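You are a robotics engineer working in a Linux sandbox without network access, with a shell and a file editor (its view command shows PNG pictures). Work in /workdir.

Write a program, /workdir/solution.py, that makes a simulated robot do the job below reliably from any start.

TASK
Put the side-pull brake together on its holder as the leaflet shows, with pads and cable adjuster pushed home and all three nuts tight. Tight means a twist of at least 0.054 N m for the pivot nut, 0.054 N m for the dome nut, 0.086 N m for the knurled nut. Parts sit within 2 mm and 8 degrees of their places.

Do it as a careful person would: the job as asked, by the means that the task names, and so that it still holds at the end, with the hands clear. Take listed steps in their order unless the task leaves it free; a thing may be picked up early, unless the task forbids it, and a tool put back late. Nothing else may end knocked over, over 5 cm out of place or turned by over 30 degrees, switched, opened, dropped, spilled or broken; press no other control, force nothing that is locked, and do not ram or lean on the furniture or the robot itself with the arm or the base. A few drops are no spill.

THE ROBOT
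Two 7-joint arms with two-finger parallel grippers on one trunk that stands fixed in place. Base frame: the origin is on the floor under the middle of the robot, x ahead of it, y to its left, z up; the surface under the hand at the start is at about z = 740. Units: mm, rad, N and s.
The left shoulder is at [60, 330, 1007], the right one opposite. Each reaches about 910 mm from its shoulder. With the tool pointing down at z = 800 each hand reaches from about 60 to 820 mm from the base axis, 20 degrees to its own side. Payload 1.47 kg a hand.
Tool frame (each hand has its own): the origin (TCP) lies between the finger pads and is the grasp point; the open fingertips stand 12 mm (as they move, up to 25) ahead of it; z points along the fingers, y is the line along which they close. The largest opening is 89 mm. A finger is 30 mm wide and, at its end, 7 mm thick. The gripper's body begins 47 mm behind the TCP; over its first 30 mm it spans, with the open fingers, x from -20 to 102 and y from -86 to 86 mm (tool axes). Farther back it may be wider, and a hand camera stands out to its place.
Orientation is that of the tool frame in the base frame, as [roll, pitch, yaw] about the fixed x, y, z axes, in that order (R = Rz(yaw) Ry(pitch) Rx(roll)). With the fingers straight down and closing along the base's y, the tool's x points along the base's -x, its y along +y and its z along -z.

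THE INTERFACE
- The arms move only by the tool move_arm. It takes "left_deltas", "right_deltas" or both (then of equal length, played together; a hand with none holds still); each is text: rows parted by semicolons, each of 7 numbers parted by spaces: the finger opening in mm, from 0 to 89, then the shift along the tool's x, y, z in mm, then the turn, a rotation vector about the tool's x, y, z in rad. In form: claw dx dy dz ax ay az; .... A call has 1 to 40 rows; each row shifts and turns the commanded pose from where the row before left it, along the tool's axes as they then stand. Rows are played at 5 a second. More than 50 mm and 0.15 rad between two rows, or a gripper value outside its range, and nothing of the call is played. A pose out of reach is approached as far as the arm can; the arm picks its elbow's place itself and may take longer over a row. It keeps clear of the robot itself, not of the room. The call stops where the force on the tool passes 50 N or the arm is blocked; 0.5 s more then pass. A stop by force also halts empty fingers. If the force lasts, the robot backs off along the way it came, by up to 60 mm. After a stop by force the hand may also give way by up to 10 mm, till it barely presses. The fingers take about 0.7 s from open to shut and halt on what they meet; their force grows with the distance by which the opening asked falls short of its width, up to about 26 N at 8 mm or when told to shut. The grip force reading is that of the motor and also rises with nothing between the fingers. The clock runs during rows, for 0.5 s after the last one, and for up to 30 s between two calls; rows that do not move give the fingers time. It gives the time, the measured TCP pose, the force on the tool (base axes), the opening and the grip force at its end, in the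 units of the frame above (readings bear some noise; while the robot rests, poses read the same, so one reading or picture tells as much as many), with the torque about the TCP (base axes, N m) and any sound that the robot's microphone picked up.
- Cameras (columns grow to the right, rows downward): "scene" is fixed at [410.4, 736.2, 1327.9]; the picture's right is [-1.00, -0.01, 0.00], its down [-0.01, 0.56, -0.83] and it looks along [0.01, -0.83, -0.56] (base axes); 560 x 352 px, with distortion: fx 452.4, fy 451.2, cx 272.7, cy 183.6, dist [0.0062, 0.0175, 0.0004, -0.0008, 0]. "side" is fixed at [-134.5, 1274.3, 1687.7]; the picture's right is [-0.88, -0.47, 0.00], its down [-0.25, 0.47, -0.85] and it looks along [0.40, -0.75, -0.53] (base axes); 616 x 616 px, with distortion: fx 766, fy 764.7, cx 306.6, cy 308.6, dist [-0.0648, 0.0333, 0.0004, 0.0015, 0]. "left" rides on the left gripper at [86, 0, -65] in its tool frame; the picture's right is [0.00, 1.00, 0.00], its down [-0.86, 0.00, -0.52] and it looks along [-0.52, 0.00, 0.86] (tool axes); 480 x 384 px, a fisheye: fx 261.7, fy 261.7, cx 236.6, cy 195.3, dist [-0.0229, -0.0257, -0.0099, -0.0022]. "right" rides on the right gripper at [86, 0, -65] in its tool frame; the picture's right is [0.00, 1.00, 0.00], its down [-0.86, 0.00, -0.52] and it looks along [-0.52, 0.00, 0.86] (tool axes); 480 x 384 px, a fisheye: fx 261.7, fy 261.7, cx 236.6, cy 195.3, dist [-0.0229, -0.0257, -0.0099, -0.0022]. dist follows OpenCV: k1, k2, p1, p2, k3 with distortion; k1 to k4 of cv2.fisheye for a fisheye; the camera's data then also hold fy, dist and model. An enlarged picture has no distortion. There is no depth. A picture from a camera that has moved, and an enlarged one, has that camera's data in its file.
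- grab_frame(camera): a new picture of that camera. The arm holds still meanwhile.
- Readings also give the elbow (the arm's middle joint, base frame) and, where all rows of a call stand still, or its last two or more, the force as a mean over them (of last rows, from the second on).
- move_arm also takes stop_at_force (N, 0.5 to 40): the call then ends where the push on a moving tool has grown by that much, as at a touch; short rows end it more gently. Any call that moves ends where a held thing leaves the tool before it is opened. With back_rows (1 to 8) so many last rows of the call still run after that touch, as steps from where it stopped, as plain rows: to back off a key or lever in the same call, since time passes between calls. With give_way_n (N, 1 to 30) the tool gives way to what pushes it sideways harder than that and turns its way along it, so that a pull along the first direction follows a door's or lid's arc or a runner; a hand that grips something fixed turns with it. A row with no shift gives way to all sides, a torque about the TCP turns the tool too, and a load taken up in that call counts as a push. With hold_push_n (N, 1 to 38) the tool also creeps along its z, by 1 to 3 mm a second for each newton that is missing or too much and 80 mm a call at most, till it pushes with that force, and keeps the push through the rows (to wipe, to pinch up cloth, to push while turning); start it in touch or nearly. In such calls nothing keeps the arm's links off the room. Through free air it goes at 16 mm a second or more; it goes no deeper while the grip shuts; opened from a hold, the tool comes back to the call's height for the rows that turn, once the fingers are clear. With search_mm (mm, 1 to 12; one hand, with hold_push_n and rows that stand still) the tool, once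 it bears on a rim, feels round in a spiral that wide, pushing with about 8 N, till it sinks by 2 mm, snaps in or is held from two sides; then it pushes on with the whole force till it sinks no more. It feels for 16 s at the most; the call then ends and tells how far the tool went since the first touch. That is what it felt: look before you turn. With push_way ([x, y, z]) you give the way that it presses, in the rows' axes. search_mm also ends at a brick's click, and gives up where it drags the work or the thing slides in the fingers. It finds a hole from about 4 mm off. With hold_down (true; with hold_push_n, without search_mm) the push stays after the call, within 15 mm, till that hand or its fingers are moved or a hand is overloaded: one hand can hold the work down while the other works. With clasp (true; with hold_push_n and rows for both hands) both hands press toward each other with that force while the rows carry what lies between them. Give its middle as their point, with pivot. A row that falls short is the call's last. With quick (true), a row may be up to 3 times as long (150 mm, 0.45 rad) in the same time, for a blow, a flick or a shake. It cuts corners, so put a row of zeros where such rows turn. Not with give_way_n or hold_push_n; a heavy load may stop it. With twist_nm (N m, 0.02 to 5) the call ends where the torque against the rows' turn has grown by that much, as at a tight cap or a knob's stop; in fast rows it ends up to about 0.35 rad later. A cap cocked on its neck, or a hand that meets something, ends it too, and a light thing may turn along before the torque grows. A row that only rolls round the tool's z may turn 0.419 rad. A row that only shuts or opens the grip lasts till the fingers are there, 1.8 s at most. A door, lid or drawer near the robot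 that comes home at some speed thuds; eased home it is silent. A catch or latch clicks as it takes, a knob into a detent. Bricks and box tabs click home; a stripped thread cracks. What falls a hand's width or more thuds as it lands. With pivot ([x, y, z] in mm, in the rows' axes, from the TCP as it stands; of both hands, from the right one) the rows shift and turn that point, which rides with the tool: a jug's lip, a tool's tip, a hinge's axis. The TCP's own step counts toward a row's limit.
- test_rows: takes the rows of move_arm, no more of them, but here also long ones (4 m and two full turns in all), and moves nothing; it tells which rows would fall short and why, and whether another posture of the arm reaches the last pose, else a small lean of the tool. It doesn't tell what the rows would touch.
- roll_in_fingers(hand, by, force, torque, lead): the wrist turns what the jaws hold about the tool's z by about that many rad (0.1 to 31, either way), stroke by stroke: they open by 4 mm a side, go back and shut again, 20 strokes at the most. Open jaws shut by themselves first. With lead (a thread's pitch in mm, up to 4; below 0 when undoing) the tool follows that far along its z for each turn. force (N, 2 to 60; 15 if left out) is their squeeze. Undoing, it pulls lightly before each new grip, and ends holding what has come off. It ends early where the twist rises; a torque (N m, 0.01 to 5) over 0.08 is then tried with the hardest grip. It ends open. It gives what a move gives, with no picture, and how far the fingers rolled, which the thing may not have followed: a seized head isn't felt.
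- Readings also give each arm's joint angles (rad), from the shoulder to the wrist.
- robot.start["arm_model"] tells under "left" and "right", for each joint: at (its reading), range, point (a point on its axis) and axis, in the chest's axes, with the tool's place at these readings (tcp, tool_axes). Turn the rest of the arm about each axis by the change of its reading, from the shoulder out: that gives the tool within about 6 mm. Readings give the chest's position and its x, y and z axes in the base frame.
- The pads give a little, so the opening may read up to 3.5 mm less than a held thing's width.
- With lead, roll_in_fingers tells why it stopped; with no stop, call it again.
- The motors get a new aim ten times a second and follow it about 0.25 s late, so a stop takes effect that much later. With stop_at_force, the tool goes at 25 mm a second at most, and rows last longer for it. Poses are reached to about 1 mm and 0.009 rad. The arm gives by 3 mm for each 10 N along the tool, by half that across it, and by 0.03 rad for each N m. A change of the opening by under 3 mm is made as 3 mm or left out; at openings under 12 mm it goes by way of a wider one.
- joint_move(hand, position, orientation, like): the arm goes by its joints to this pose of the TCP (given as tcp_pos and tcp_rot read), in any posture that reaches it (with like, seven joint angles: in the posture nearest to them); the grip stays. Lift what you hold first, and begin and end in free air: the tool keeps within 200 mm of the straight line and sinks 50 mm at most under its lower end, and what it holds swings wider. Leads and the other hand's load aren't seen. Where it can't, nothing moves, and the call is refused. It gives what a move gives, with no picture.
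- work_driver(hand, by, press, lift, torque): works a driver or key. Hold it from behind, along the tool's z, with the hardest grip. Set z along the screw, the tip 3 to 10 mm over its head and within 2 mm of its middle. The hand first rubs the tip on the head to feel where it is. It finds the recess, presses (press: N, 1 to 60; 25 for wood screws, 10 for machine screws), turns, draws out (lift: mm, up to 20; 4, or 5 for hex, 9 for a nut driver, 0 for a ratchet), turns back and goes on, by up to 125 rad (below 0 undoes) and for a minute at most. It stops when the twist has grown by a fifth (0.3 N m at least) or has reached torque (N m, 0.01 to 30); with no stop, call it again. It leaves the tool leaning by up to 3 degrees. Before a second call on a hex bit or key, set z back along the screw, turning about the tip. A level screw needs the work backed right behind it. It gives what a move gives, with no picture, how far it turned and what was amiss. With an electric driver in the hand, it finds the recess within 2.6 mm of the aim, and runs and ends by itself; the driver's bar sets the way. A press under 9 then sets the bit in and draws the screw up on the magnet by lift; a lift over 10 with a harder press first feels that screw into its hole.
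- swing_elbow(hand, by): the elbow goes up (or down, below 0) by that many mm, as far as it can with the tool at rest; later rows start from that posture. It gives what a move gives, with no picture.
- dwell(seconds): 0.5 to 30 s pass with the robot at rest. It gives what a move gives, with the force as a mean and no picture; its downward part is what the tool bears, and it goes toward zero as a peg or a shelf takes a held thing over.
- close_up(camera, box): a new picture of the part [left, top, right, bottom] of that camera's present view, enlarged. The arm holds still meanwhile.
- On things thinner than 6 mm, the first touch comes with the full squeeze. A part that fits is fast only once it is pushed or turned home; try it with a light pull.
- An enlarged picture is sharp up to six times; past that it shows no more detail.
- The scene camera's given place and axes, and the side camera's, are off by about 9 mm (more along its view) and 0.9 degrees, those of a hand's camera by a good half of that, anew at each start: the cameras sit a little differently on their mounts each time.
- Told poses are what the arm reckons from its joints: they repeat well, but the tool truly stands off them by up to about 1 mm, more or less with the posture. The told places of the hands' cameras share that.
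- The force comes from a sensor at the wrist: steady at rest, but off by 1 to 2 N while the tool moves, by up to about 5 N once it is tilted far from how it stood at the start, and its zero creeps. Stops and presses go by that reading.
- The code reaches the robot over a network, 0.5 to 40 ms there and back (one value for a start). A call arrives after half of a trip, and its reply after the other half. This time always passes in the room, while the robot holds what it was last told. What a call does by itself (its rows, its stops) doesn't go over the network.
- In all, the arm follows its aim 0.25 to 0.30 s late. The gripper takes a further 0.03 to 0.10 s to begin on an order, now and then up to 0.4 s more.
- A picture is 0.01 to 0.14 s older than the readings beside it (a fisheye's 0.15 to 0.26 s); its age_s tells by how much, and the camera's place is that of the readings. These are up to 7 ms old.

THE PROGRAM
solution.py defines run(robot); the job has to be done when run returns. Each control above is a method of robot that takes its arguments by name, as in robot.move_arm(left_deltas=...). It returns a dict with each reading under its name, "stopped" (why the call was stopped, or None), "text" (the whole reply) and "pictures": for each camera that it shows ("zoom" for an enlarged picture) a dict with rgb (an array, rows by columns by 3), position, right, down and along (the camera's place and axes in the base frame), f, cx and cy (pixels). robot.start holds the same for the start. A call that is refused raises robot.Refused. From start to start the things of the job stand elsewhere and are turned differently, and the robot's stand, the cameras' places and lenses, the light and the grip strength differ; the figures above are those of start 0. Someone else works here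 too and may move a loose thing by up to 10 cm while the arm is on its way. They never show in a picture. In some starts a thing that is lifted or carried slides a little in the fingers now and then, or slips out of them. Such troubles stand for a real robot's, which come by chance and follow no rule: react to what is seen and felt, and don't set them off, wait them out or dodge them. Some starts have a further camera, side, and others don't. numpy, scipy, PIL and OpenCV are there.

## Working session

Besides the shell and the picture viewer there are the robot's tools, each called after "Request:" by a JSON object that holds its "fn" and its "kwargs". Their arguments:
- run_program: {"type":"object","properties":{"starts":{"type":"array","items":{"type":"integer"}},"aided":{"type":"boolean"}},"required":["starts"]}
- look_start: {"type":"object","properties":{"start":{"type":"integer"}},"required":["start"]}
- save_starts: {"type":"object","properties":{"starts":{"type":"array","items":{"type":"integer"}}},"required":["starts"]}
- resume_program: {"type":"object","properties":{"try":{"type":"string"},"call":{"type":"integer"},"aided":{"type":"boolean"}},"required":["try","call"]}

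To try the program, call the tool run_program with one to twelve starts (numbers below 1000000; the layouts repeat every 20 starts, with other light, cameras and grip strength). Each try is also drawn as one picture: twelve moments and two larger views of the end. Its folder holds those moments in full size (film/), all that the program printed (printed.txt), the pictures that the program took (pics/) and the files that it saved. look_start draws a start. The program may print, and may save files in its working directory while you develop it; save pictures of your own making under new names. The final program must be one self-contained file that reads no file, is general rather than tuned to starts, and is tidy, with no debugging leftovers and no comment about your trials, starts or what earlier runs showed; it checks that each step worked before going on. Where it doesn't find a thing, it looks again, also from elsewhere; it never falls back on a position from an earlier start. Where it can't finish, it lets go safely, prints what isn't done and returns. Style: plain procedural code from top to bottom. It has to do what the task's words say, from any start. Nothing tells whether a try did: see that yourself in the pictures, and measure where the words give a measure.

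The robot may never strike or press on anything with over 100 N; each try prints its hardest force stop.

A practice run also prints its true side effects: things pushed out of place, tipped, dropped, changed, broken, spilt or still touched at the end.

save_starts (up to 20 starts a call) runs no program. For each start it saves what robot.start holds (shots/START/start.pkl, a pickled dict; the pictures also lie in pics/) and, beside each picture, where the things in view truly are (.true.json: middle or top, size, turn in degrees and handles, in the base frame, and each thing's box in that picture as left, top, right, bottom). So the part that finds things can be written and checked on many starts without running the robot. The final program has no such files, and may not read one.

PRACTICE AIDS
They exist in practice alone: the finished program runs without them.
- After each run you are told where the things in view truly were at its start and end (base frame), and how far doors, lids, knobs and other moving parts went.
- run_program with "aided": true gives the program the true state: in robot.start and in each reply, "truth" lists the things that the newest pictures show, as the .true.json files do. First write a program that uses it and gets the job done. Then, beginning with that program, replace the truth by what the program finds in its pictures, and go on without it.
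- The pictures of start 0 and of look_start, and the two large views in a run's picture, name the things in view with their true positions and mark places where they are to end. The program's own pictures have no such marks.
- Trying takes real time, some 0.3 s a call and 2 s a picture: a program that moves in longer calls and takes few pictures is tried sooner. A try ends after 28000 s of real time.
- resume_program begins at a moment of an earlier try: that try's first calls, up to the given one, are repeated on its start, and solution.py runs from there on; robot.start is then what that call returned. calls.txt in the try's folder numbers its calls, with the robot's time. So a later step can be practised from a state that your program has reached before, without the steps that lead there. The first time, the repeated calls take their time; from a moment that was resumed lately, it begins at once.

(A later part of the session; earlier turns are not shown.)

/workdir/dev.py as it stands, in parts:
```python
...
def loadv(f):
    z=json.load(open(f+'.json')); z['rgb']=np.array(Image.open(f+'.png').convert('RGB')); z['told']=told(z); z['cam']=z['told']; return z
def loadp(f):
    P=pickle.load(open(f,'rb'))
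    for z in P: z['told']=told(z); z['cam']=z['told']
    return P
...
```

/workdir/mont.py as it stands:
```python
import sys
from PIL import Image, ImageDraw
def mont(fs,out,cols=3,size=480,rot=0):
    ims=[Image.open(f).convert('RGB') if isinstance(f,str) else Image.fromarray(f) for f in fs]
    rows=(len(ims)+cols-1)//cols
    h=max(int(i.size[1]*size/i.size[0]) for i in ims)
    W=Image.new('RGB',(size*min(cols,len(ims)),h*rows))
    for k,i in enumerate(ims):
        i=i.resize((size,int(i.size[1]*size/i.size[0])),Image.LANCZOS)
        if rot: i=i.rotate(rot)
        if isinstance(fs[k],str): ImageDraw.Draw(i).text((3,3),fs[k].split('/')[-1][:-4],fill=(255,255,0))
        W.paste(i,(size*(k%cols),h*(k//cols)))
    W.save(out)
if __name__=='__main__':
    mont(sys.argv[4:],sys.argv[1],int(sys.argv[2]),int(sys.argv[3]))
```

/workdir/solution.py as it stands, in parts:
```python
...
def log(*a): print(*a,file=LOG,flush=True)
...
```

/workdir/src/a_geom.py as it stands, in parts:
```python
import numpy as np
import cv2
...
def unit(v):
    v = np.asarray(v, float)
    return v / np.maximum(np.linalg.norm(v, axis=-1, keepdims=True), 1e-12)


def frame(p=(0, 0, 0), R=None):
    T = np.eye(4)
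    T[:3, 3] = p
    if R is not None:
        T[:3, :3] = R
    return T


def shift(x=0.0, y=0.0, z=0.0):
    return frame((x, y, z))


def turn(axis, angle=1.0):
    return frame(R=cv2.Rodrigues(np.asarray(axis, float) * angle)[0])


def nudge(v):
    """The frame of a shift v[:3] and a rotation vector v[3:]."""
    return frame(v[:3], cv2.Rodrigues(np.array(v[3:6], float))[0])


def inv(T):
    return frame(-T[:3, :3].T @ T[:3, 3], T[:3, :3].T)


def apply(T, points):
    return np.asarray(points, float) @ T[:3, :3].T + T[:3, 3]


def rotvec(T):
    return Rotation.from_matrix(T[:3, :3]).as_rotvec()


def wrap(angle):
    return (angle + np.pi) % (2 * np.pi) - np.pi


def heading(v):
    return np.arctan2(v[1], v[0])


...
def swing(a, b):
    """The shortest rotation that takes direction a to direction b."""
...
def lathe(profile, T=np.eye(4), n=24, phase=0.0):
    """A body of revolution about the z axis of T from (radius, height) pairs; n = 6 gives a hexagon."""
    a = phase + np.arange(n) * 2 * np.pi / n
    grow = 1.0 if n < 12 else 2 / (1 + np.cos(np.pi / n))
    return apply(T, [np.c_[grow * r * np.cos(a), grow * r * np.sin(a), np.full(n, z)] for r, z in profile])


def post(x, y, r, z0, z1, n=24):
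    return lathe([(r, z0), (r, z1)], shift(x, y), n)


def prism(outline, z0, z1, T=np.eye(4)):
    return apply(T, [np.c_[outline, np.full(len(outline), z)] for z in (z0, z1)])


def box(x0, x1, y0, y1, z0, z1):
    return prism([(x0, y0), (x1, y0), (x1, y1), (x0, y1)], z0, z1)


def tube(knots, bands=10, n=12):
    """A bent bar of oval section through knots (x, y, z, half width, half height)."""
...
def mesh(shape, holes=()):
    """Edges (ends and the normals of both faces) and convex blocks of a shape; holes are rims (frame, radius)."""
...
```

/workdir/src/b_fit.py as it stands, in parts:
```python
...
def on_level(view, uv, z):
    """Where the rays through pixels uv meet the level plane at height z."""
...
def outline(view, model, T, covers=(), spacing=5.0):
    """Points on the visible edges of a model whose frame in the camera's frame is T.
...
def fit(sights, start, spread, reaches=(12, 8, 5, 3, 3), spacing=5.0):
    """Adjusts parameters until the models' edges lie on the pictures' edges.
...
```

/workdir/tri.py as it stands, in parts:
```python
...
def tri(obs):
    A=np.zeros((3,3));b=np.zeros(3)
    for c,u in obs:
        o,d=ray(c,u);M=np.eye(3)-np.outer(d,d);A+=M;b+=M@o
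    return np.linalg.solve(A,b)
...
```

View /workdir/pics/a.png

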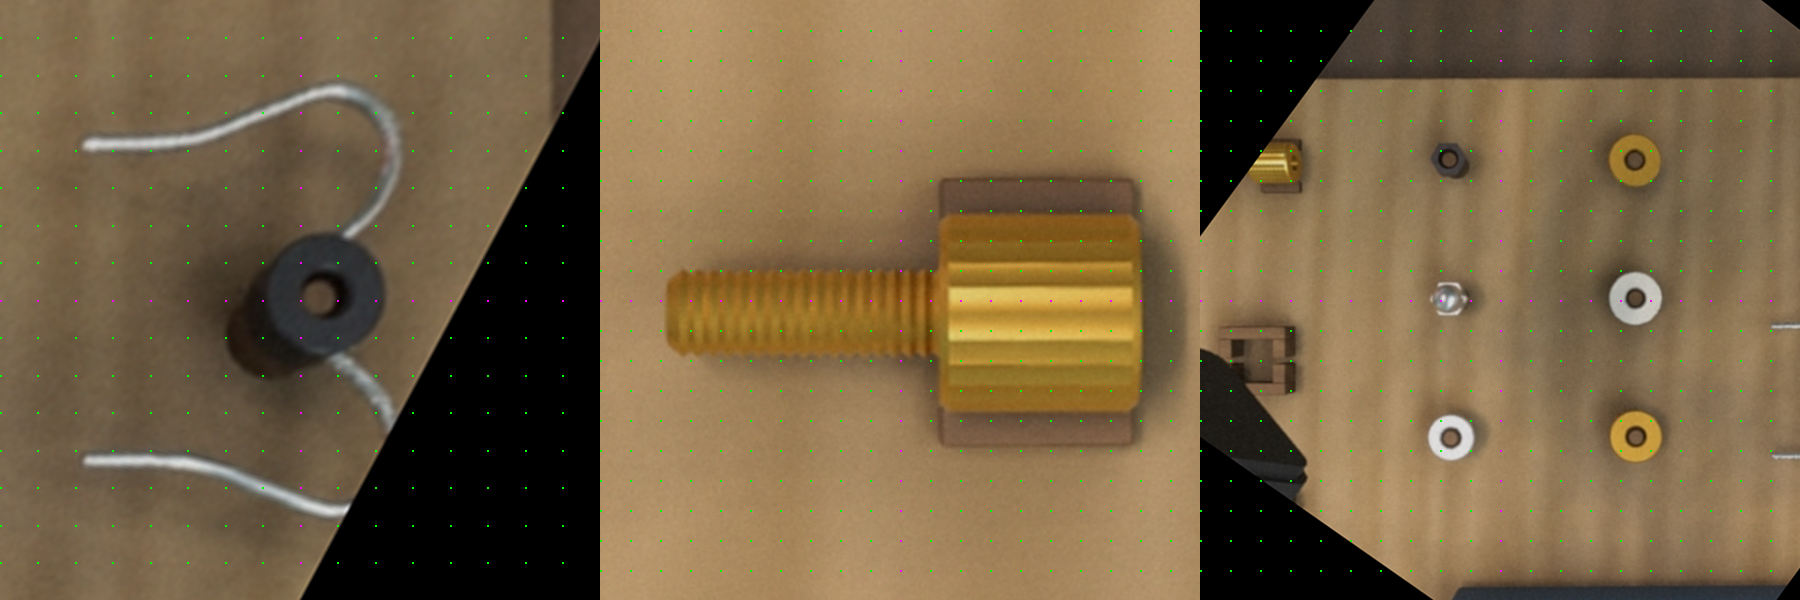

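```bash
cd /workdir; cat > m_stand.py <<'E'
from dev import *
B=loadp('runs/007_start3/pics.pkl'); D3=pickle.load(open('D3.pkl','rb'))
DR=D3['right']@nudge([-.06,-1.64,1.04,-.00443,.00062,-.00071])
from tri import tri
def c(v): return dict(position=v['cam'][:3,3],right=v['cam'][:3,0],down=v['cam'][:3,1],along=v['cam'][:3,2],f=v['f'],cx=v['cx'],cy=v['cy'])
V={n:loadv(f'runs/004_start3/pics/{n}_zoom') for n in('035','037','044')}
for v in V.values(): v['cam']=v['told']@DR
H=np.array([584.9,-70,750])
s=tri([(c(V['035']),(373,20)),(c(V['037']),(351,17)),(c(V['044']),(218,447))]); print(s-H)
print(on_level(V['044'],(112,415),s[2])-H, on_level(V['044'],(111,418),s[2]+3)-H)
print(on_level(V['037'],(336,236),750)-H,on_level(V['037'],(196,238),750)-H)
E
python3 m_stand.py
cat > src/c_models.py <<'E'


# ---------------------------------------------------------------- the things of the job
# Site frame: its origin is where the pivot bolt's axis meets the board's top, x points from the rim block to the
# bolt, z up. A part's frame has its origin under the middle of its hole and stands as the site frame does once
# the part is fitted. All in mm.

PLATE_TOP, BOLT_TOP, SHOE_TOP, STUD_TOP, BOARD_THICK = 16.0, 60.0, 18.0, 17.0, 9.0
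PLATE = (-75, 47, -62, 74)
BOARD = (-180, 100, -245, 245)
STUD = (-4.3, 56.5)
SHOE_X, SHOE_BACK = -52.2, 23.8
BARREL = shift(36.0, 56.5, 2.8) @ turn(Y, np.pi / 2)
PEGS = {"first brass washer": (-15, 125), "nylon washer": (-15, 170), "second brass washer": (-15, 215),
        "cable washer": (-75, 125), "dome nut": (-75, 170), "pivot nut": (-75, 215), "return spring": (60, 140)}
PEG_TOP = 8.0
CRADLE = shift(-140.5, 215, 6.5) @ turn(Y, np.pi / 2)


def holder_shape():
    shape = [box(*PLATE, 0, 15.6), lathe([(2.95, 15.6), (2.95, 59), (2.0, BOLT_TOP)]),
             post(-0.45, 42.2, 3.5, 15.6, 32.45), post(27.75, 34.15, 3.5, 15.6, 40.4),
             box(-60, -44.25, -9.05, 9.05, 17.6, 41.7), box(-60.25, -44.15, -17.1, 17.1, 15.6, 17.6)]
    for s in (-1, 1):
        shape.append(lathe([(2.3, 15.6), (2.3, 22.5), (1.8, 23.35)], shift(-52.2, s * 30.15), 16))
        shape.append(lathe([(1.85, 15.6), (1.85, 28.7), (1.45, 29.7)], shift(-26.1, s * 16.55), 16))
    return shape


def rack_shape():
    """The pegs, stands and sockets on the board."""
    shape = [post(x, y, 4.5 if "nut" in name else 6, 0, PEG_TOP, 12) for name, (x, y) in PEGS.items()]
    for x, y, top, lever in ((65, -185.5, 16, (0, 42)), (-35, -185.5, 24, (28, 34))):
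        shape += [post(x, y, 7.5, 0, top, 12), post(x, y, 2.5, top, top + 4, 12),
                  post(x + lever[0], y + lever[1], 3.5, 0, top, 12)]
    for y in (95, 150):
        shape.append(box(-151, -129, y - 11.5, y + 11.5, 0, 8))
    return shape + [box(-140.5, -127.5, y, y + 2.5, 0, 3.5) for y in (206, 221.5)]


def shoe_shape(s, top):
    """The pad's shoe with the lug and nut behind it; s is the side of the rim that it is on."""
    shape = [box(SHOE_X - 8.1, SHOE_X + 8.1, *sorted((s * SHOE_BACK, s * 26)), top - 34, top),
             box(-60, -43.3, *sorted((s * 26, s * 30.3)), -0.6, 6.5),
             lathe([(4.1, 30.3), (4.1, 34.6)], shift(SHOE_X, 0, 3) @ turn(X, -s * np.pi / 2), 6, np.pi / 6)]
    for k in (-1, 1):
        wall = [(8.2, SHOE_BACK), (6.7, 17.55), (4.7, 17.55), (6.15, SHOE_BACK)]
        shape.append(prism([(SHOE_X + k * x, s * y) for x, y in wall], top - 34, top))
    return shape


def ring(radius, height, hole, n=24):
    return mesh([lathe([(radius, 0), (radius, height)], n=n)], [(shift(z=height), hole), (turn(X, np.pi), hole)])


BOW = np.array([(-1.5, 5.1, 3, 6.5, 3.0), (-7.6, 19.4, 3, 6.5, 2.95), (-20.3, 31.0, 3, 5.8, 2.7),
                (-35.3, 32.4, 3, 5.0, 2.4), (-45.8, 28.1, 3, 4.0, 2.6)])
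RED_BARS = [BOW * (1, -1, 1, 1, 1), np.array([(-0.2, 5.2, 3, 6.45, 2.85), (1.65, 21.3, 3, 6.05, 2.85),
                                              (0.35, 36.8, 3, 5.65, 2.6), (-3.4, 54, 3, 5.4, 2.6)])]
SILVER_BARS = [BOW, np.array([(3.3, 2.8, 3, 6.6, 3.0), (17.9, 16.4, 3, 6.05, 2.9), (27.1, 33.8, 3, 5.7, 2.6),
                              (30.2, 52, 2.8, 5.2, 2.65)])]
WIRE = np.array([(3.5, 6, 3, 1, 1), (8.5, 12.5, 3, 1, 1), (10.3, 19.5, 3, 1, 1), (7.5, 25.7, 3, 1, 1),
                 (1.5, 27.8, 3, 1, 1), (-6, 25.5, 3, 1, 1), (-14.5, 22, 3, 1, 1), (-22.5, 20.8, 3, 1, 1),
                 (-31, 20.8, 3, 1, 1)])
HUB, HUB_HOLES = post(0, 0, 8.95, 0.1, 5.8), [(shift(z=5.8), 3.3), (turn(X, np.pi), 3.3)]

HOLDER = mesh(holder_shape())
RACK = mesh(rack_shape())
MODELS = {
    "spacer": ring(9, 8, 3.3),
    "spring": mesh([post(0, 0, 8, 0, 6), tube(WIRE, 12, 6), tube(WIRE * (1, -1, 1, 1, 1), 12, 6)],
                   [(shift(z=6), 3.3), (turn(X, np.pi), 3.3)]),
    "brass": ring(8.5, 2, 3.3),
    "nylon": ring(8.5, 2, 3.3),
    "steel": ring(7.5, 2, 3.3),
    "red": mesh([HUB, post(*STUD, 7.5, 0.1, 6), lathe([(2.95, 6), (2.95, 15.9), (2.0, STUD_TOP)], shift(*STUD), 16),
                 tube(RED_BARS[0]), tube(RED_BARS[1], 6)] + shoe_shape(-1, SHOE_TOP), HUB_HOLES),
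    "silver": mesh([HUB, lathe([(6.75, -12), (6.75, 0)], BARREL), tube(SILVER_BARS[0]), tube(SILVER_BARS[1], 6)]
                   + shoe_shape(1, SHOE_TOP - 8),
                   HUB_HOLES + [(BARREL, 3.7), (BARREL @ shift(z=-12) @ turn(X, np.pi), 3.7)]),
    "nut": ring(5.77, 5, 3.0, 6),
    "dome": mesh([lathe([(5.77, 0), (5.77, 5)], n=6),
                  lathe([(4.7, 5), (4.7, 6.3), (4.3, 8.1), (3.3, 9.6), (1.8, 10.65), (0.3, 11)], n=16)],
                 [(turn(X, np.pi), 3.0)]),
    "knurled": ring(8, 8, 3.3),
    "pad": mesh([box(-6.5, 0.5, -4.5, 4.5, 0, 42), prism([(0.5, -4.5), (6.5, -6), (6.5, 6), (0.5, 4.5)], 0, 42)]),
    "adjuster": mesh([post(0, 0, 6.5, 0, 13.2), lathe([(2.0, -18), (2.85, -17), (2.85, 0)], n=16)]),
}


# ---------------------------------------------------------------- the hand

DOWN = frame(R=np.diag([-1.0, 1.0, -1.0]))
LENS = frame((86.5, 0, -65), np.c_[Y, unit((-0.8557, 0, -0.5175)), unit((-0.5175, 0, 0.8557))])


def tip(opening):
    """How far the fingertips stand ahead of the TCP."""
    return -30.4 + np.sqrt(55.0 ** 2 - (opening / 2 - 8.7) ** 2)


def finger_model(opening):
    """Both fingers with their pads, in the tool's frame."""
    shape = []
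    for half, end, near, far in ((15.5, tip(opening), 2.2, 7.25), (14.65, tip(opening) - 1.05, 0.15, 2.2)):
        corner = [(half - 2.2 + 2.2 * np.cos(a), end - 2.2 + 2.2 * np.sin(a)) for a in (0, np.pi / 4, np.pi / 2)]
        plate = [(half, end - 38)] + corner + [(-x, z) for x, z in corner[::-1]] + [(-half, end - 38)]
        shape += [prism(plate, s * (opening / 2 + near), s * (opening / 2 + far), turn(X, np.pi / 2)) for s in (-1, 1)]
    return mesh(shape)


def knuckle_model(opening):
    """Blocks that hold the linkage behind the fingertips and the gripper's body."""
    shape = [box(-40, 24, -60, 60, -90, -45)]
    for s in (-1, 1):
        shape.append(box(-13, 13, *sorted((s * (opening / 2 + 7), s * (opening / 2 + 16))), -40, tip(opening) - 11))
        shape.append(box(-17, 17, *sorted((s * (opening / 2 - 1), s * (opening / 2 + 42))), -60, tip(opening) - 27))
    return mesh(shape)


def hand_boxes(opening):
    """The room that the hand takes: middles and half sizes of boxes in the tool's frame."""
    w, t = opening / 2, tip(opening)
    spans = [(-20, 22, -58, 58, -75, -46), (-42, 42, -62, 62, -260, -75), (40, 106, -19, 19, -125, -48)]
    for s in (-1, 1):
        for x, near, far, z0, z1 in ((15.3, 0, 7.3, t - 13, t), (15.3, 0, 13, t - 30, t - 13),
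                                     (15.3, 0, 22, t - 45, t - 30), (17, 0, 42, -62, t - 45)):
            spans.append((-x, x, *sorted((s * (w + near), s * (w + far))), z0, z1))
    spans = np.array(spans, float).reshape(-1, 3, 2)
    return spans.mean(2), np.diff(spans, axis=2)[..., 0] / 2
E
cat > src/d_motion.py <<'E'


# ---------------------------------------------------------------- moving

class Trouble(Exception):
    """A step did not go as planned; it is looked at again and retried."""


world = SimpleNamespace(robot=None, reply=None, hands=[], parts=[], leaflet=None)


def note(*words):
    print(*words)


def new_hand(name):
    side = 1 if name == "left" else -1
    hand = SimpleNamespace(name=name, side=side, lens=np.eye(4), mount=LENS, bias=np.eye(4), site=None,
                           opening=89.0, held=None, board=None)
    hand.aim = tool(hand)
    return hand


def read(hand, what):
    return world.reply[f"{hand.name}_{what}"]


def told_tool(hand):
    return frame(read(hand, "tcp_pos"), Rotation.from_euler("xyz", read(hand, "tcp_rot")).as_matrix())


def tool(hand):
    """Where the tool is, in the same reckoning as the hand's camera."""
    T = told_tool(hand)
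    return frame(T[:3, 3] + hand.bias[:3, 3], hand.bias[:3, :3] @ T[:3, :3])


def width(hand):
    return read(hand, "gripper_width")


def stance(position, yaw, way=-Z):
    """A tool frame: turned by yaw from the pose with the camera toward the robot, then leaned to point along way."""
    return shift(*position) @ swing(-Z, way) @ turn(Z, yaw) @ DOWN


def yaw_of(hand, T):
    """The yaw of a tool frame, counted within the range that this hand's wrist can go through."""
    yaw = heading(-(swing(T[:3, 2], -Z) @ T)[:3, 0])
    return hand.side * (2.5 + wrap(hand.side * yaw - 2.5))


def line(hand, start, goal, step, swivel):
    """Frames from start to goal, at most step mm and swivel rad apart."""
    yaws = yaw_of(hand, start), yaw_of(hand, goal)
    lean = np.arccos(np.clip(start[:3, 2] @ goal[:3, 2], -1, 1))
    n = int(np.ceil(max(np.linalg.norm(goal[:3, 3] - start[:3, 3]) / step,
                        (abs(yaws[1] - yaws[0]) + lean) / swivel, 0.5) - 1e-6))
    return [stance(start[:3, 3] + s * (goal[:3, 3] - start[:3, 3]), yaws[0] + s * (yaws[1] - yaws[0]),
                   start[:3, 2] + s * (goal[:3, 2] - start[:3, 2])) for s in np.arange(1, n + 1) / n]


def as_rows(hand, frames):
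    """The rows that lead through frames, and the commanded pose after each."""
    rows, aims, aim = [], [], hand.aim
    for T in frames:
        step = inv(aim) @ T
        row = np.r_[step[:3, 3].round(1), rotvec(step).round(3)]
        aim = aim @ nudge(row)
        rows.append(" ".join(f"{v:.3f}" for v in (hand.opening, *row)))
        aims.append(aim)
    return rows, aims


def path(hand, goals, step, swivel):
    frames = [hand.aim]
    for goal in goals:
        frames += line(hand, frames[-1], goal, step, swivel)
    return frames[1:]


def reachable(hand, goals):
    frames = path(hand, goals, 400, 0.8)
    try:
        reply = world.robot.test_rows(**{f"{hand.name}_deltas": ";".join(as_rows(hand, frames)[0])})
    except world.robot.Refused:
        return False
    return "every row is in reach" in reply["text"]


def play(hand, frames, **options):
    """Plays frames; returns why the arm stopped early, or None."""
    for first in range(0, len(frames), 40):
        rows, aims = as_rows(hand, frames[first:first + 40])
        start = hand.aim
        world.reply = world.robot.move_arm(**{f"{hand.name}_deltas": ";".join(rows)}, **options)
        stopped, now = world.reply["stopped"], tool(hand)
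        hand.aim = aims[-1]
        miss = now[:3, 3] - hand.aim[:3, 3]
        if stopped and "stop_at_force" in options and np.abs(rotvec(inv(start) @ hand.aim)).max() < 0.02:
            way = unit(hand.aim[:3, 3] - start[:3, 3])
            hand.aim = shift(*way * (miss @ way)) @ hand.aim
        elif stopped or "hold_push_n" in options:
            hand.aim = now
        elif np.linalg.norm(miss) > 8 or np.linalg.norm(rotvec(inv(now) @ hand.aim)) > 0.06:
            hand.aim = now
            return "the arm fell short"
        elif np.linalg.norm(read(hand, "ft_force")) < 2.5 and len(set(rows)) > 1:
            hand.aim = hand.aim @ nudge(0.3 * np.r_[(inv(hand.aim) @ now)[:3, 3], rotvec(inv(hand.aim) @ now)])
        if stopped:
            return stopped
    return None


def move(hand, *goals, step=40.0):
    """Goes through goals in free air and comes to rest."""
    frames = path(hand, goals, step, 0.14)
    stopped = play(hand, frames + frames[-1:] * 2)
    if stopped:
        raise Trouble(stopped)


def set_fingers(hand, opening):
    rows = 3 + int(abs(opening - width(hand)) / 25)
    hand.opening = float(np.clip(opening, 0, 89))
    return play(hand, [hand.aim] * rows)


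def raised(T, dz):
    return shift(z=dz) @ T
E
cat > src/e_look.py <<'E'


# ---------------------------------------------------------------- looking

def camera(hand):
    return tool(hand) @ hand.mount


def picture(hand, window):
    """An enlarged picture of a window of the hand's camera; also brings the tool's reading in line with it."""
    shot = world.robot.close_up(camera=hand.name, box=[float(v) for v in window])["pictures"]["zoom"]
    u, _, v = np.linalg.svd(np.c_[shot["right"], shot["down"], shot["along"]])
    view = {key: shot[key] for key in ("rgb", "f", "cx", "cy")}
    view.update(told=frame(shot["position"], u @ v), opening=width(hand), hand=hand.name)
    view["cam"] = view["told"] @ hand.lens
    view["tool"] = view["cam"] @ inv(hand.mount)
    before, told = tool(hand), told_tool(hand)
    hand.bias = frame(view["tool"][:3, 3] - told[:3, 3], view["tool"][:3, :3] @ told[:3, :3].T)
    hand.aim = tool(hand) @ inv(before) @ hand.aim
    return view


def look(hand, point, half):
    """An enlarged picture of about half mm to each side of a point."""
    lens = world.robot.start["pictures"][hand.name]
    at = apply(inv(camera(hand)), point)
    angle = np.arctan2(np.hypot(at[0], at[1]), at[2])
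    radius = lens["f"] * angle * (1 + lens["dist"][0] * angle ** 2 + lens["dist"][1] * angle ** 4)
    rows, columns = lens["rgb"].shape[:2]
    reach = float(np.clip(lens["f"] * half / np.linalg.norm(at), 36, rows / 2 - 20))
    u, v = np.clip(unit(at[:2]) * radius + (lens["cx"], lens["cy"]), reach, (columns - reach, rows - reach))
    return picture(hand, (u - reach, v - reach, u + reach, v + reach))


def own_fingers(hand, view):
    """The hand's fingers as covers for outline."""
    if "fingers" not in view:
        view["fingers"] = [finger_model(view["opening"]), knuckle_model(view["opening"])]
        for model in view["fingers"]:
            model["slack"] = -0.5
    return [(model, inv(hand.mount)) for model in view["fingers"]]


def vantage(hand, point, yaw, distance, lean=0.0, above=0.25):
    """The tool frame from which the camera sees point at this distance, a little clear of the fingers."""
    T = turn(Z, yaw) @ turn(Y, lean) @ DOWN
    return shift(*point - apply(T @ hand.mount, distance * unit((0, -above, 1)))) @ T


def chroma(rgb):
    """Lightness, red over green and green over blue, as logarithms."""
    c = np.log(cv2.GaussianBlur(rgb.astype(np.float32), (0, 0), 1.0) + 12)
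    return np.stack([c.mean(2), c[..., 0] - c[..., 1], c[..., 1] - c[..., 2]], -1)


def spot_holder(view, top):
    """The middle and the heading of the blue plate in a wide view, or None."""
    c = chroma(view["rgb"])
    blue = cv2.morphologyEx((c[..., 1] + c[..., 2] < -0.25).astype(np.uint8), cv2.MORPH_OPEN, np.ones((3, 3)))
    best = None
    for contour in cv2.findContours(blue, cv2.RETR_EXTERNAL, cv2.CHAIN_APPROX_NONE)[0]:
        points = on_level(view, contour[:, 0], top)[:, :2].astype(np.float32)
        middle, size, angle = cv2.minAreaRect(points)
        misfit = abs(min(size) - 126) + abs(max(size) - 138) + 100 * (1 - cv2.contourArea(points) / max(np.prod(size), 1))
        if misfit < 45 and (best is None or misfit < best[0]):
            best = misfit, np.array(middle), np.radians(angle + (90 if size[0] > size[1] else 0))
    return best and best[1:]


def find_site(hand):
    """Roughly where the holder stands, looked for from above."""
    board_top = 740 + BOARD_THICK
    for x, y in ((400, 60), (320, 160), (480, 160), (400, -80)):
        move(hand, stance((x, hand.side * y, 1020), 0))
        seen = spot_holder(picture(hand, (60, 5, 415, 360)), board_top + PLATE_TOP)
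        if seen is None:
            continue
        view = look(hand, (*seen[0], board_top + PLATE_TOP), 105)
        tries = []
        for angle in seen[1] + np.arange(4) * np.pi / 2:
            S = shift(*seen[0], board_top) @ turn(Z, angle) @ shift(14, -6)
            q, quality = fit(lambda q: [(view, HOLDER, inv(view["cam"]) @ S @ nudge(q), own_fingers(hand, view))],
                             np.zeros(6), (8, 8, 8, 0.01, 0.01, 0.05), (20, 14, 9, 6, 4, 3))
            tries.append((quality, S @ shift(*q[:3]) @ turn(Z, q[5])))
        quality, S = max(tries, key=lambda t: t[0])
        if quality > 0.45:
            return S, view
    raise Trouble("the holder was not found")


def calibrate(hand):
    """Finds how the camera really sits on the hand, from the holder seen all round and from the fingers."""
    S, first = find_site(hand)
    middle = apply(S, (-14, 6, 25))
    holder_views, finger_views = [first], []
    for yaw, distance, opening in ((0, 210, 89), (1.5, 260, 60), (3.0, 210, 30)):
        goal = vantage(hand, middle, hand.side * yaw, distance)
        if reachable(hand, [goal]):
            hand.opening = opening
            move(hand, goal)
            holder_views.append(look(hand, middle, 90))
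            finger_views.append(look(hand, apply(tool(hand), (0, 0, tip(opening))), 16 + opening / 2))
    fingers = [(finger_model(v["opening"]), knuckle_model(v["opening"])) for v in finger_views]

    def sights(q, with_fingers=True):
        lens, site = nudge(q[:6]), S @ shift(*q[6:9]) @ turn(Z, q[9])
        T = inv(shift(*q[10:]) @ LENS @ lens)
        return ([(v, HOLDER, inv(v["told"] @ lens) @ site, own_fingers(hand, v)) for v in holder_views]
                + [(v, f, T, [(k, T)]) for v, (f, k) in zip(finger_views, fingers) if with_fingers])

    spread = (6, 6, 6, 0.01, 0.01, 0.01, 8, 8, 8, 0.02, 1.5, 0.5, 1.5)
    q, _ = fit(lambda q: sights(q, False), np.zeros(13), spread, (50, 40, 30, 20, 14, 9, 6), 8)
    hand.mount = LENS @ nudge(q[:6])
    q, quality = fit(sights, q, spread, (22, 16, 11, 7, 5, 3, 3), 6)
    hand.lens, hand.mount = nudge(q[:6]), shift(*q[10:]) @ LENS @ nudge(q[:6])
    hand.site = S @ shift(*q[6:9]) @ turn(Z, q[9])
    note("calibrated", hand.name, len(holder_views), (q * np.r_[1, 1, 1, 1e3, 1e3, 1e3, 1, 1, 1, 1e3, 1, 1, 1]).round(2), round(quality, 2), hand.site[:3, 3].round(2))
    if quality < 0.45 or len(holder_views) < 3:
        raise Trouble("the camera could not be calibrated")
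    look(hand, middle, 90)
E
sed -i 's/^import numpy as np$/from types import SimpleNamespace\n\nimport numpy as np/' src/a_geom.py
cat > devhooks.py <<'E'


# ======== development hooks
import pickle as _pk
np.set_printoptions(precision=2,suppress=True,linewidth=200)
_LOG=open('log.txt','w'); _VIEWS=[]; TAG=['']
def note(*w): print('%.0f'%world.reply['clock'],*w,file=_LOG,flush=True)
_picture=picture
def picture(hand,window):
    v=_picture(hand,window)
    k={a:b for a,b in v.items() if a!='rgb'}; k['jpg']=cv2.imencode('.png',v['rgb'])[1]; k['tag']=TAG[0]; k['mount']=hand.mount; k['site']=hand.site; k['clock']=world.reply['clock']; k['n']=v['n']=len(_VIEWS)
    _VIEWS.append(k); return v
def dump(extra=None): _pk.dump(dict(views=_VIEWS,extra=extra),open('views.pkl','wb'))
E
cat > collect.py <<'E'
def run(robot):
    world.robot=robot; world.reply=robot.start
    world.hands=L,R=[new_hand('left'),new_hand('right')]
    park=lambda h: move(h,stance((280,h.side*470,1020),0))
    truth={}
    def upd():
        for t in robot.grab_frame(camera='side').get('truth',[])+robot.start['truth']: truth[(t['name'],tuple(t['centre']))]=t
    upd()
    try:
      for h,o in ((R,L),(L,R)):
        park(o); TAG[0]='cal'; calibrate(h); h.opening=89
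        TAG[0]='survey'
        for x,y in ((-200,130),(-90,130)):
            move(h,stance(apply(h.site,(x,h.side*y,240)),0)); picture(h,(75,0,400,325))
        for t in list(truth.values()):
            p=np.array(t['centre'])
            mine=(p[1]>h.site[1,3]-30)==(h is L)
            if mine and t['name'] in('pivot spacer','red brake arm','silver brake arm','brake pad','knurled nut'):
                TAG[0]=(t['name'],t['centre'],t['yaw'],t['tilt'])
                for yaw in (0,1.6):
                    g=vantage(h,p,h.side*yaw,220)
                    if reachable(h,[g]): move(h,g); look(h,p,75 if 'arm' in t['name'] else 40)
                    else: note('unreachable',t['name'],p,yaw)
        if h is L:
            for nm,p in (('pegs',(-45,170,8)),('spring',(50,140,8)),('adjuster',(-143,215,6))):
                TAG[0]=nm; p=apply(h.site,p); move(h,vantage(h,p,0,210)); look(h,p,70 if nm=='pegs' else 40)
    finally: dump(list(truth.values()))
E
cat src/[a-e]_*.py devhooks.py collect.py > solution.py
```

```text
[ -38.78 -151.4    23.94]
[ -65.3  -185.4    23.94] [ -69.6  -184.96   26.94]
[  62.42 -142.82    0.  ] [  63.09 -184.87    0.  ]
```

Request:
{"fn": "run_program", "kwargs": {"starts": [5], "aided": true}}

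```text
start 5: the program crashed; ended at 42 s after 41 calls; force stops 0; side effects: none; picture: runs/008_start5/film.png
truly, at the start (base frame, mm): pivot spacer middle [571.0, 230.0, 749.0], turned 5.0 degrees; return spring middle [585.0, 120.0, 760.0], turned -90.0 degrees; brass washer middle [520.0, 195.0, 758.0], turned -90.0 degrees; red brake arm middle [605.0, -271.0, 756.0], turned 91.0 degrees; nylon washer middle [520.0, 150.0, 758.0], turned -90.0 degrees; silver brake arm middle [438.0, -247.0, 752.0], turned -158.0 degrees; brass washer middle [520.0, 105.0, 758.0], turned -90.0 degrees; brake pad middle [475.0, 244.0, 761.0], turned 12.0 degrees; brake pad middle [428.0, -96.0, 770.0], turned -176.0 degrees; cable adjuster middle [392.0, 195.0, 755.0], turned -90.0 degrees; cable washer middle [460.0, 105.0, 758.0], turned -90.0 degrees; pivot nut middle [460.0, 195.0, 759.0], turned -90.0 degrees; dome nut middle [460.0, 150.0, 762.0], turned -90.0 degrees; knurled nut middle [420.0, -40.0, 753.0], turned -125.0 degrees; brake holder middle [521.0, -14.0, 779.0], turned -90.0 degrees; brake board middle [495.0, -20.0, 758.0], turned -90.0 degrees
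truly, at the end (base frame, mm): pivot spacer middle [571.0, 230.0, 749.0], turned 5.0 degrees; return spring middle [585.0, 120.0, 760.0], turned -90.0 degrees; brass washer middle [520.0, 195.0, 758.0], turned -90.0 degrees; red brake arm middle [605.0, -271.0, 756.0], turned 91.0 degrees; nylon washer middle [520.0, 150.0, 758.0], turned -90.0 degrees; silver brake arm middle [438.0, -247.0, 752.0], turned -158.0 degrees; brass washer middle [520.0, 105.0, 758.0], turned -90.0 degrees; brake pad middle [475.0, 244.0, 761.0], turned 12.0 degrees; brake pad middle [428.0, -96.0, 770.0], turned -176.0 degrees; cable adjuster middle [392.0, 195.0, 755.0], turned -90.0 degrees; cable washer middle [460.0, 105.0, 758.0], turned -90.0 degrees; pivot nut middle [460.0, 195.0, 759.0], turned -90.0 degrees; dome nut middle [460.0, 150.0, 762.0], turned -90.0 degrees; knurled nut middle [420.0, -40.0, 753.0], turned -125.0 degrees
Traceback (most recent call last):
  File "solution.py", line 670, in run
    park(o); TAG[0]='cal'; calibrate(h); h.opening=89
    ~~~~^^^
  File "solution.py", line 663, in <lambda>
    park=lambda h: move(h,stance((280,h.side*470,1020),0))
                   ~~~~^^^^^^^^^^^^^^^^^^^^^^^^^^^^^^^^^^^
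  File "solution.py", line 516, in move
    raise Trouble(stopped)
<run_path>.Trouble: the arm fell short
```

```bash
cd /workdir; cat runs/008_start5/log.txt; ls -la runs/008_start5; df -h . | tail -1
```

```text
12 calibrated right 4 [ 7.3   6.66  2.62 -0.8   5.42 -4.25  6.63  9.41  2.63  6.94  0.72 -0.15 -0.17] 0.76 [536.19 -19.08 750.87]
total 5096
drwxr-xr-x 4 agent agent    4096 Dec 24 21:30 .
drwxr-xr-x 9 agent agent    4096 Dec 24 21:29 ..
-rw-r--r-- 1 agent agent     767 Jan  1  1970 calls.txt
drwxr-xr-x 2 agent agent    4096 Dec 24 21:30 film
-rw-r--r-- 1 agent agent 1202372 Jan  1  1970 film.png
-rw-r--r-- 1 agent agent     130 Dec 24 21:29 log.txt
drwxr-xr-x 2 agent agent    4096 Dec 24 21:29 pics
-rw-r--r-- 1 agent agent     625 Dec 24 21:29 printed.txt
-rw-r--r-- 1 agent agent   30544 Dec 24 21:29 solution.py
-rw-r--r-- 1 agent agent 3951997 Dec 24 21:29 views.pkl
/dev/vda        252G  1.6G   80G   2% /
```

```bash
cd /workdir; ls; wc -l src/*.py devhooks.py collect.py dev.py
```

```text
D3.pkl
collect.py
dev.py
devhooks.py
lib0.py
m_holder.py
m_holder2.py
m_red.py
m_silver.py
m_small.py
m_stand.py
mont.py
pics
runs
shots
solution.py
src
start0
t1.py
tr.py
tri.py
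  144 src/a_geom.py
  122 src/b_fit.py
  130 src/c_models.py
  130 src/d_motion.py
  120 src/e_look.py
   13 devhooks.py
   27 collect.py
   69 dev.py
  755 total
```

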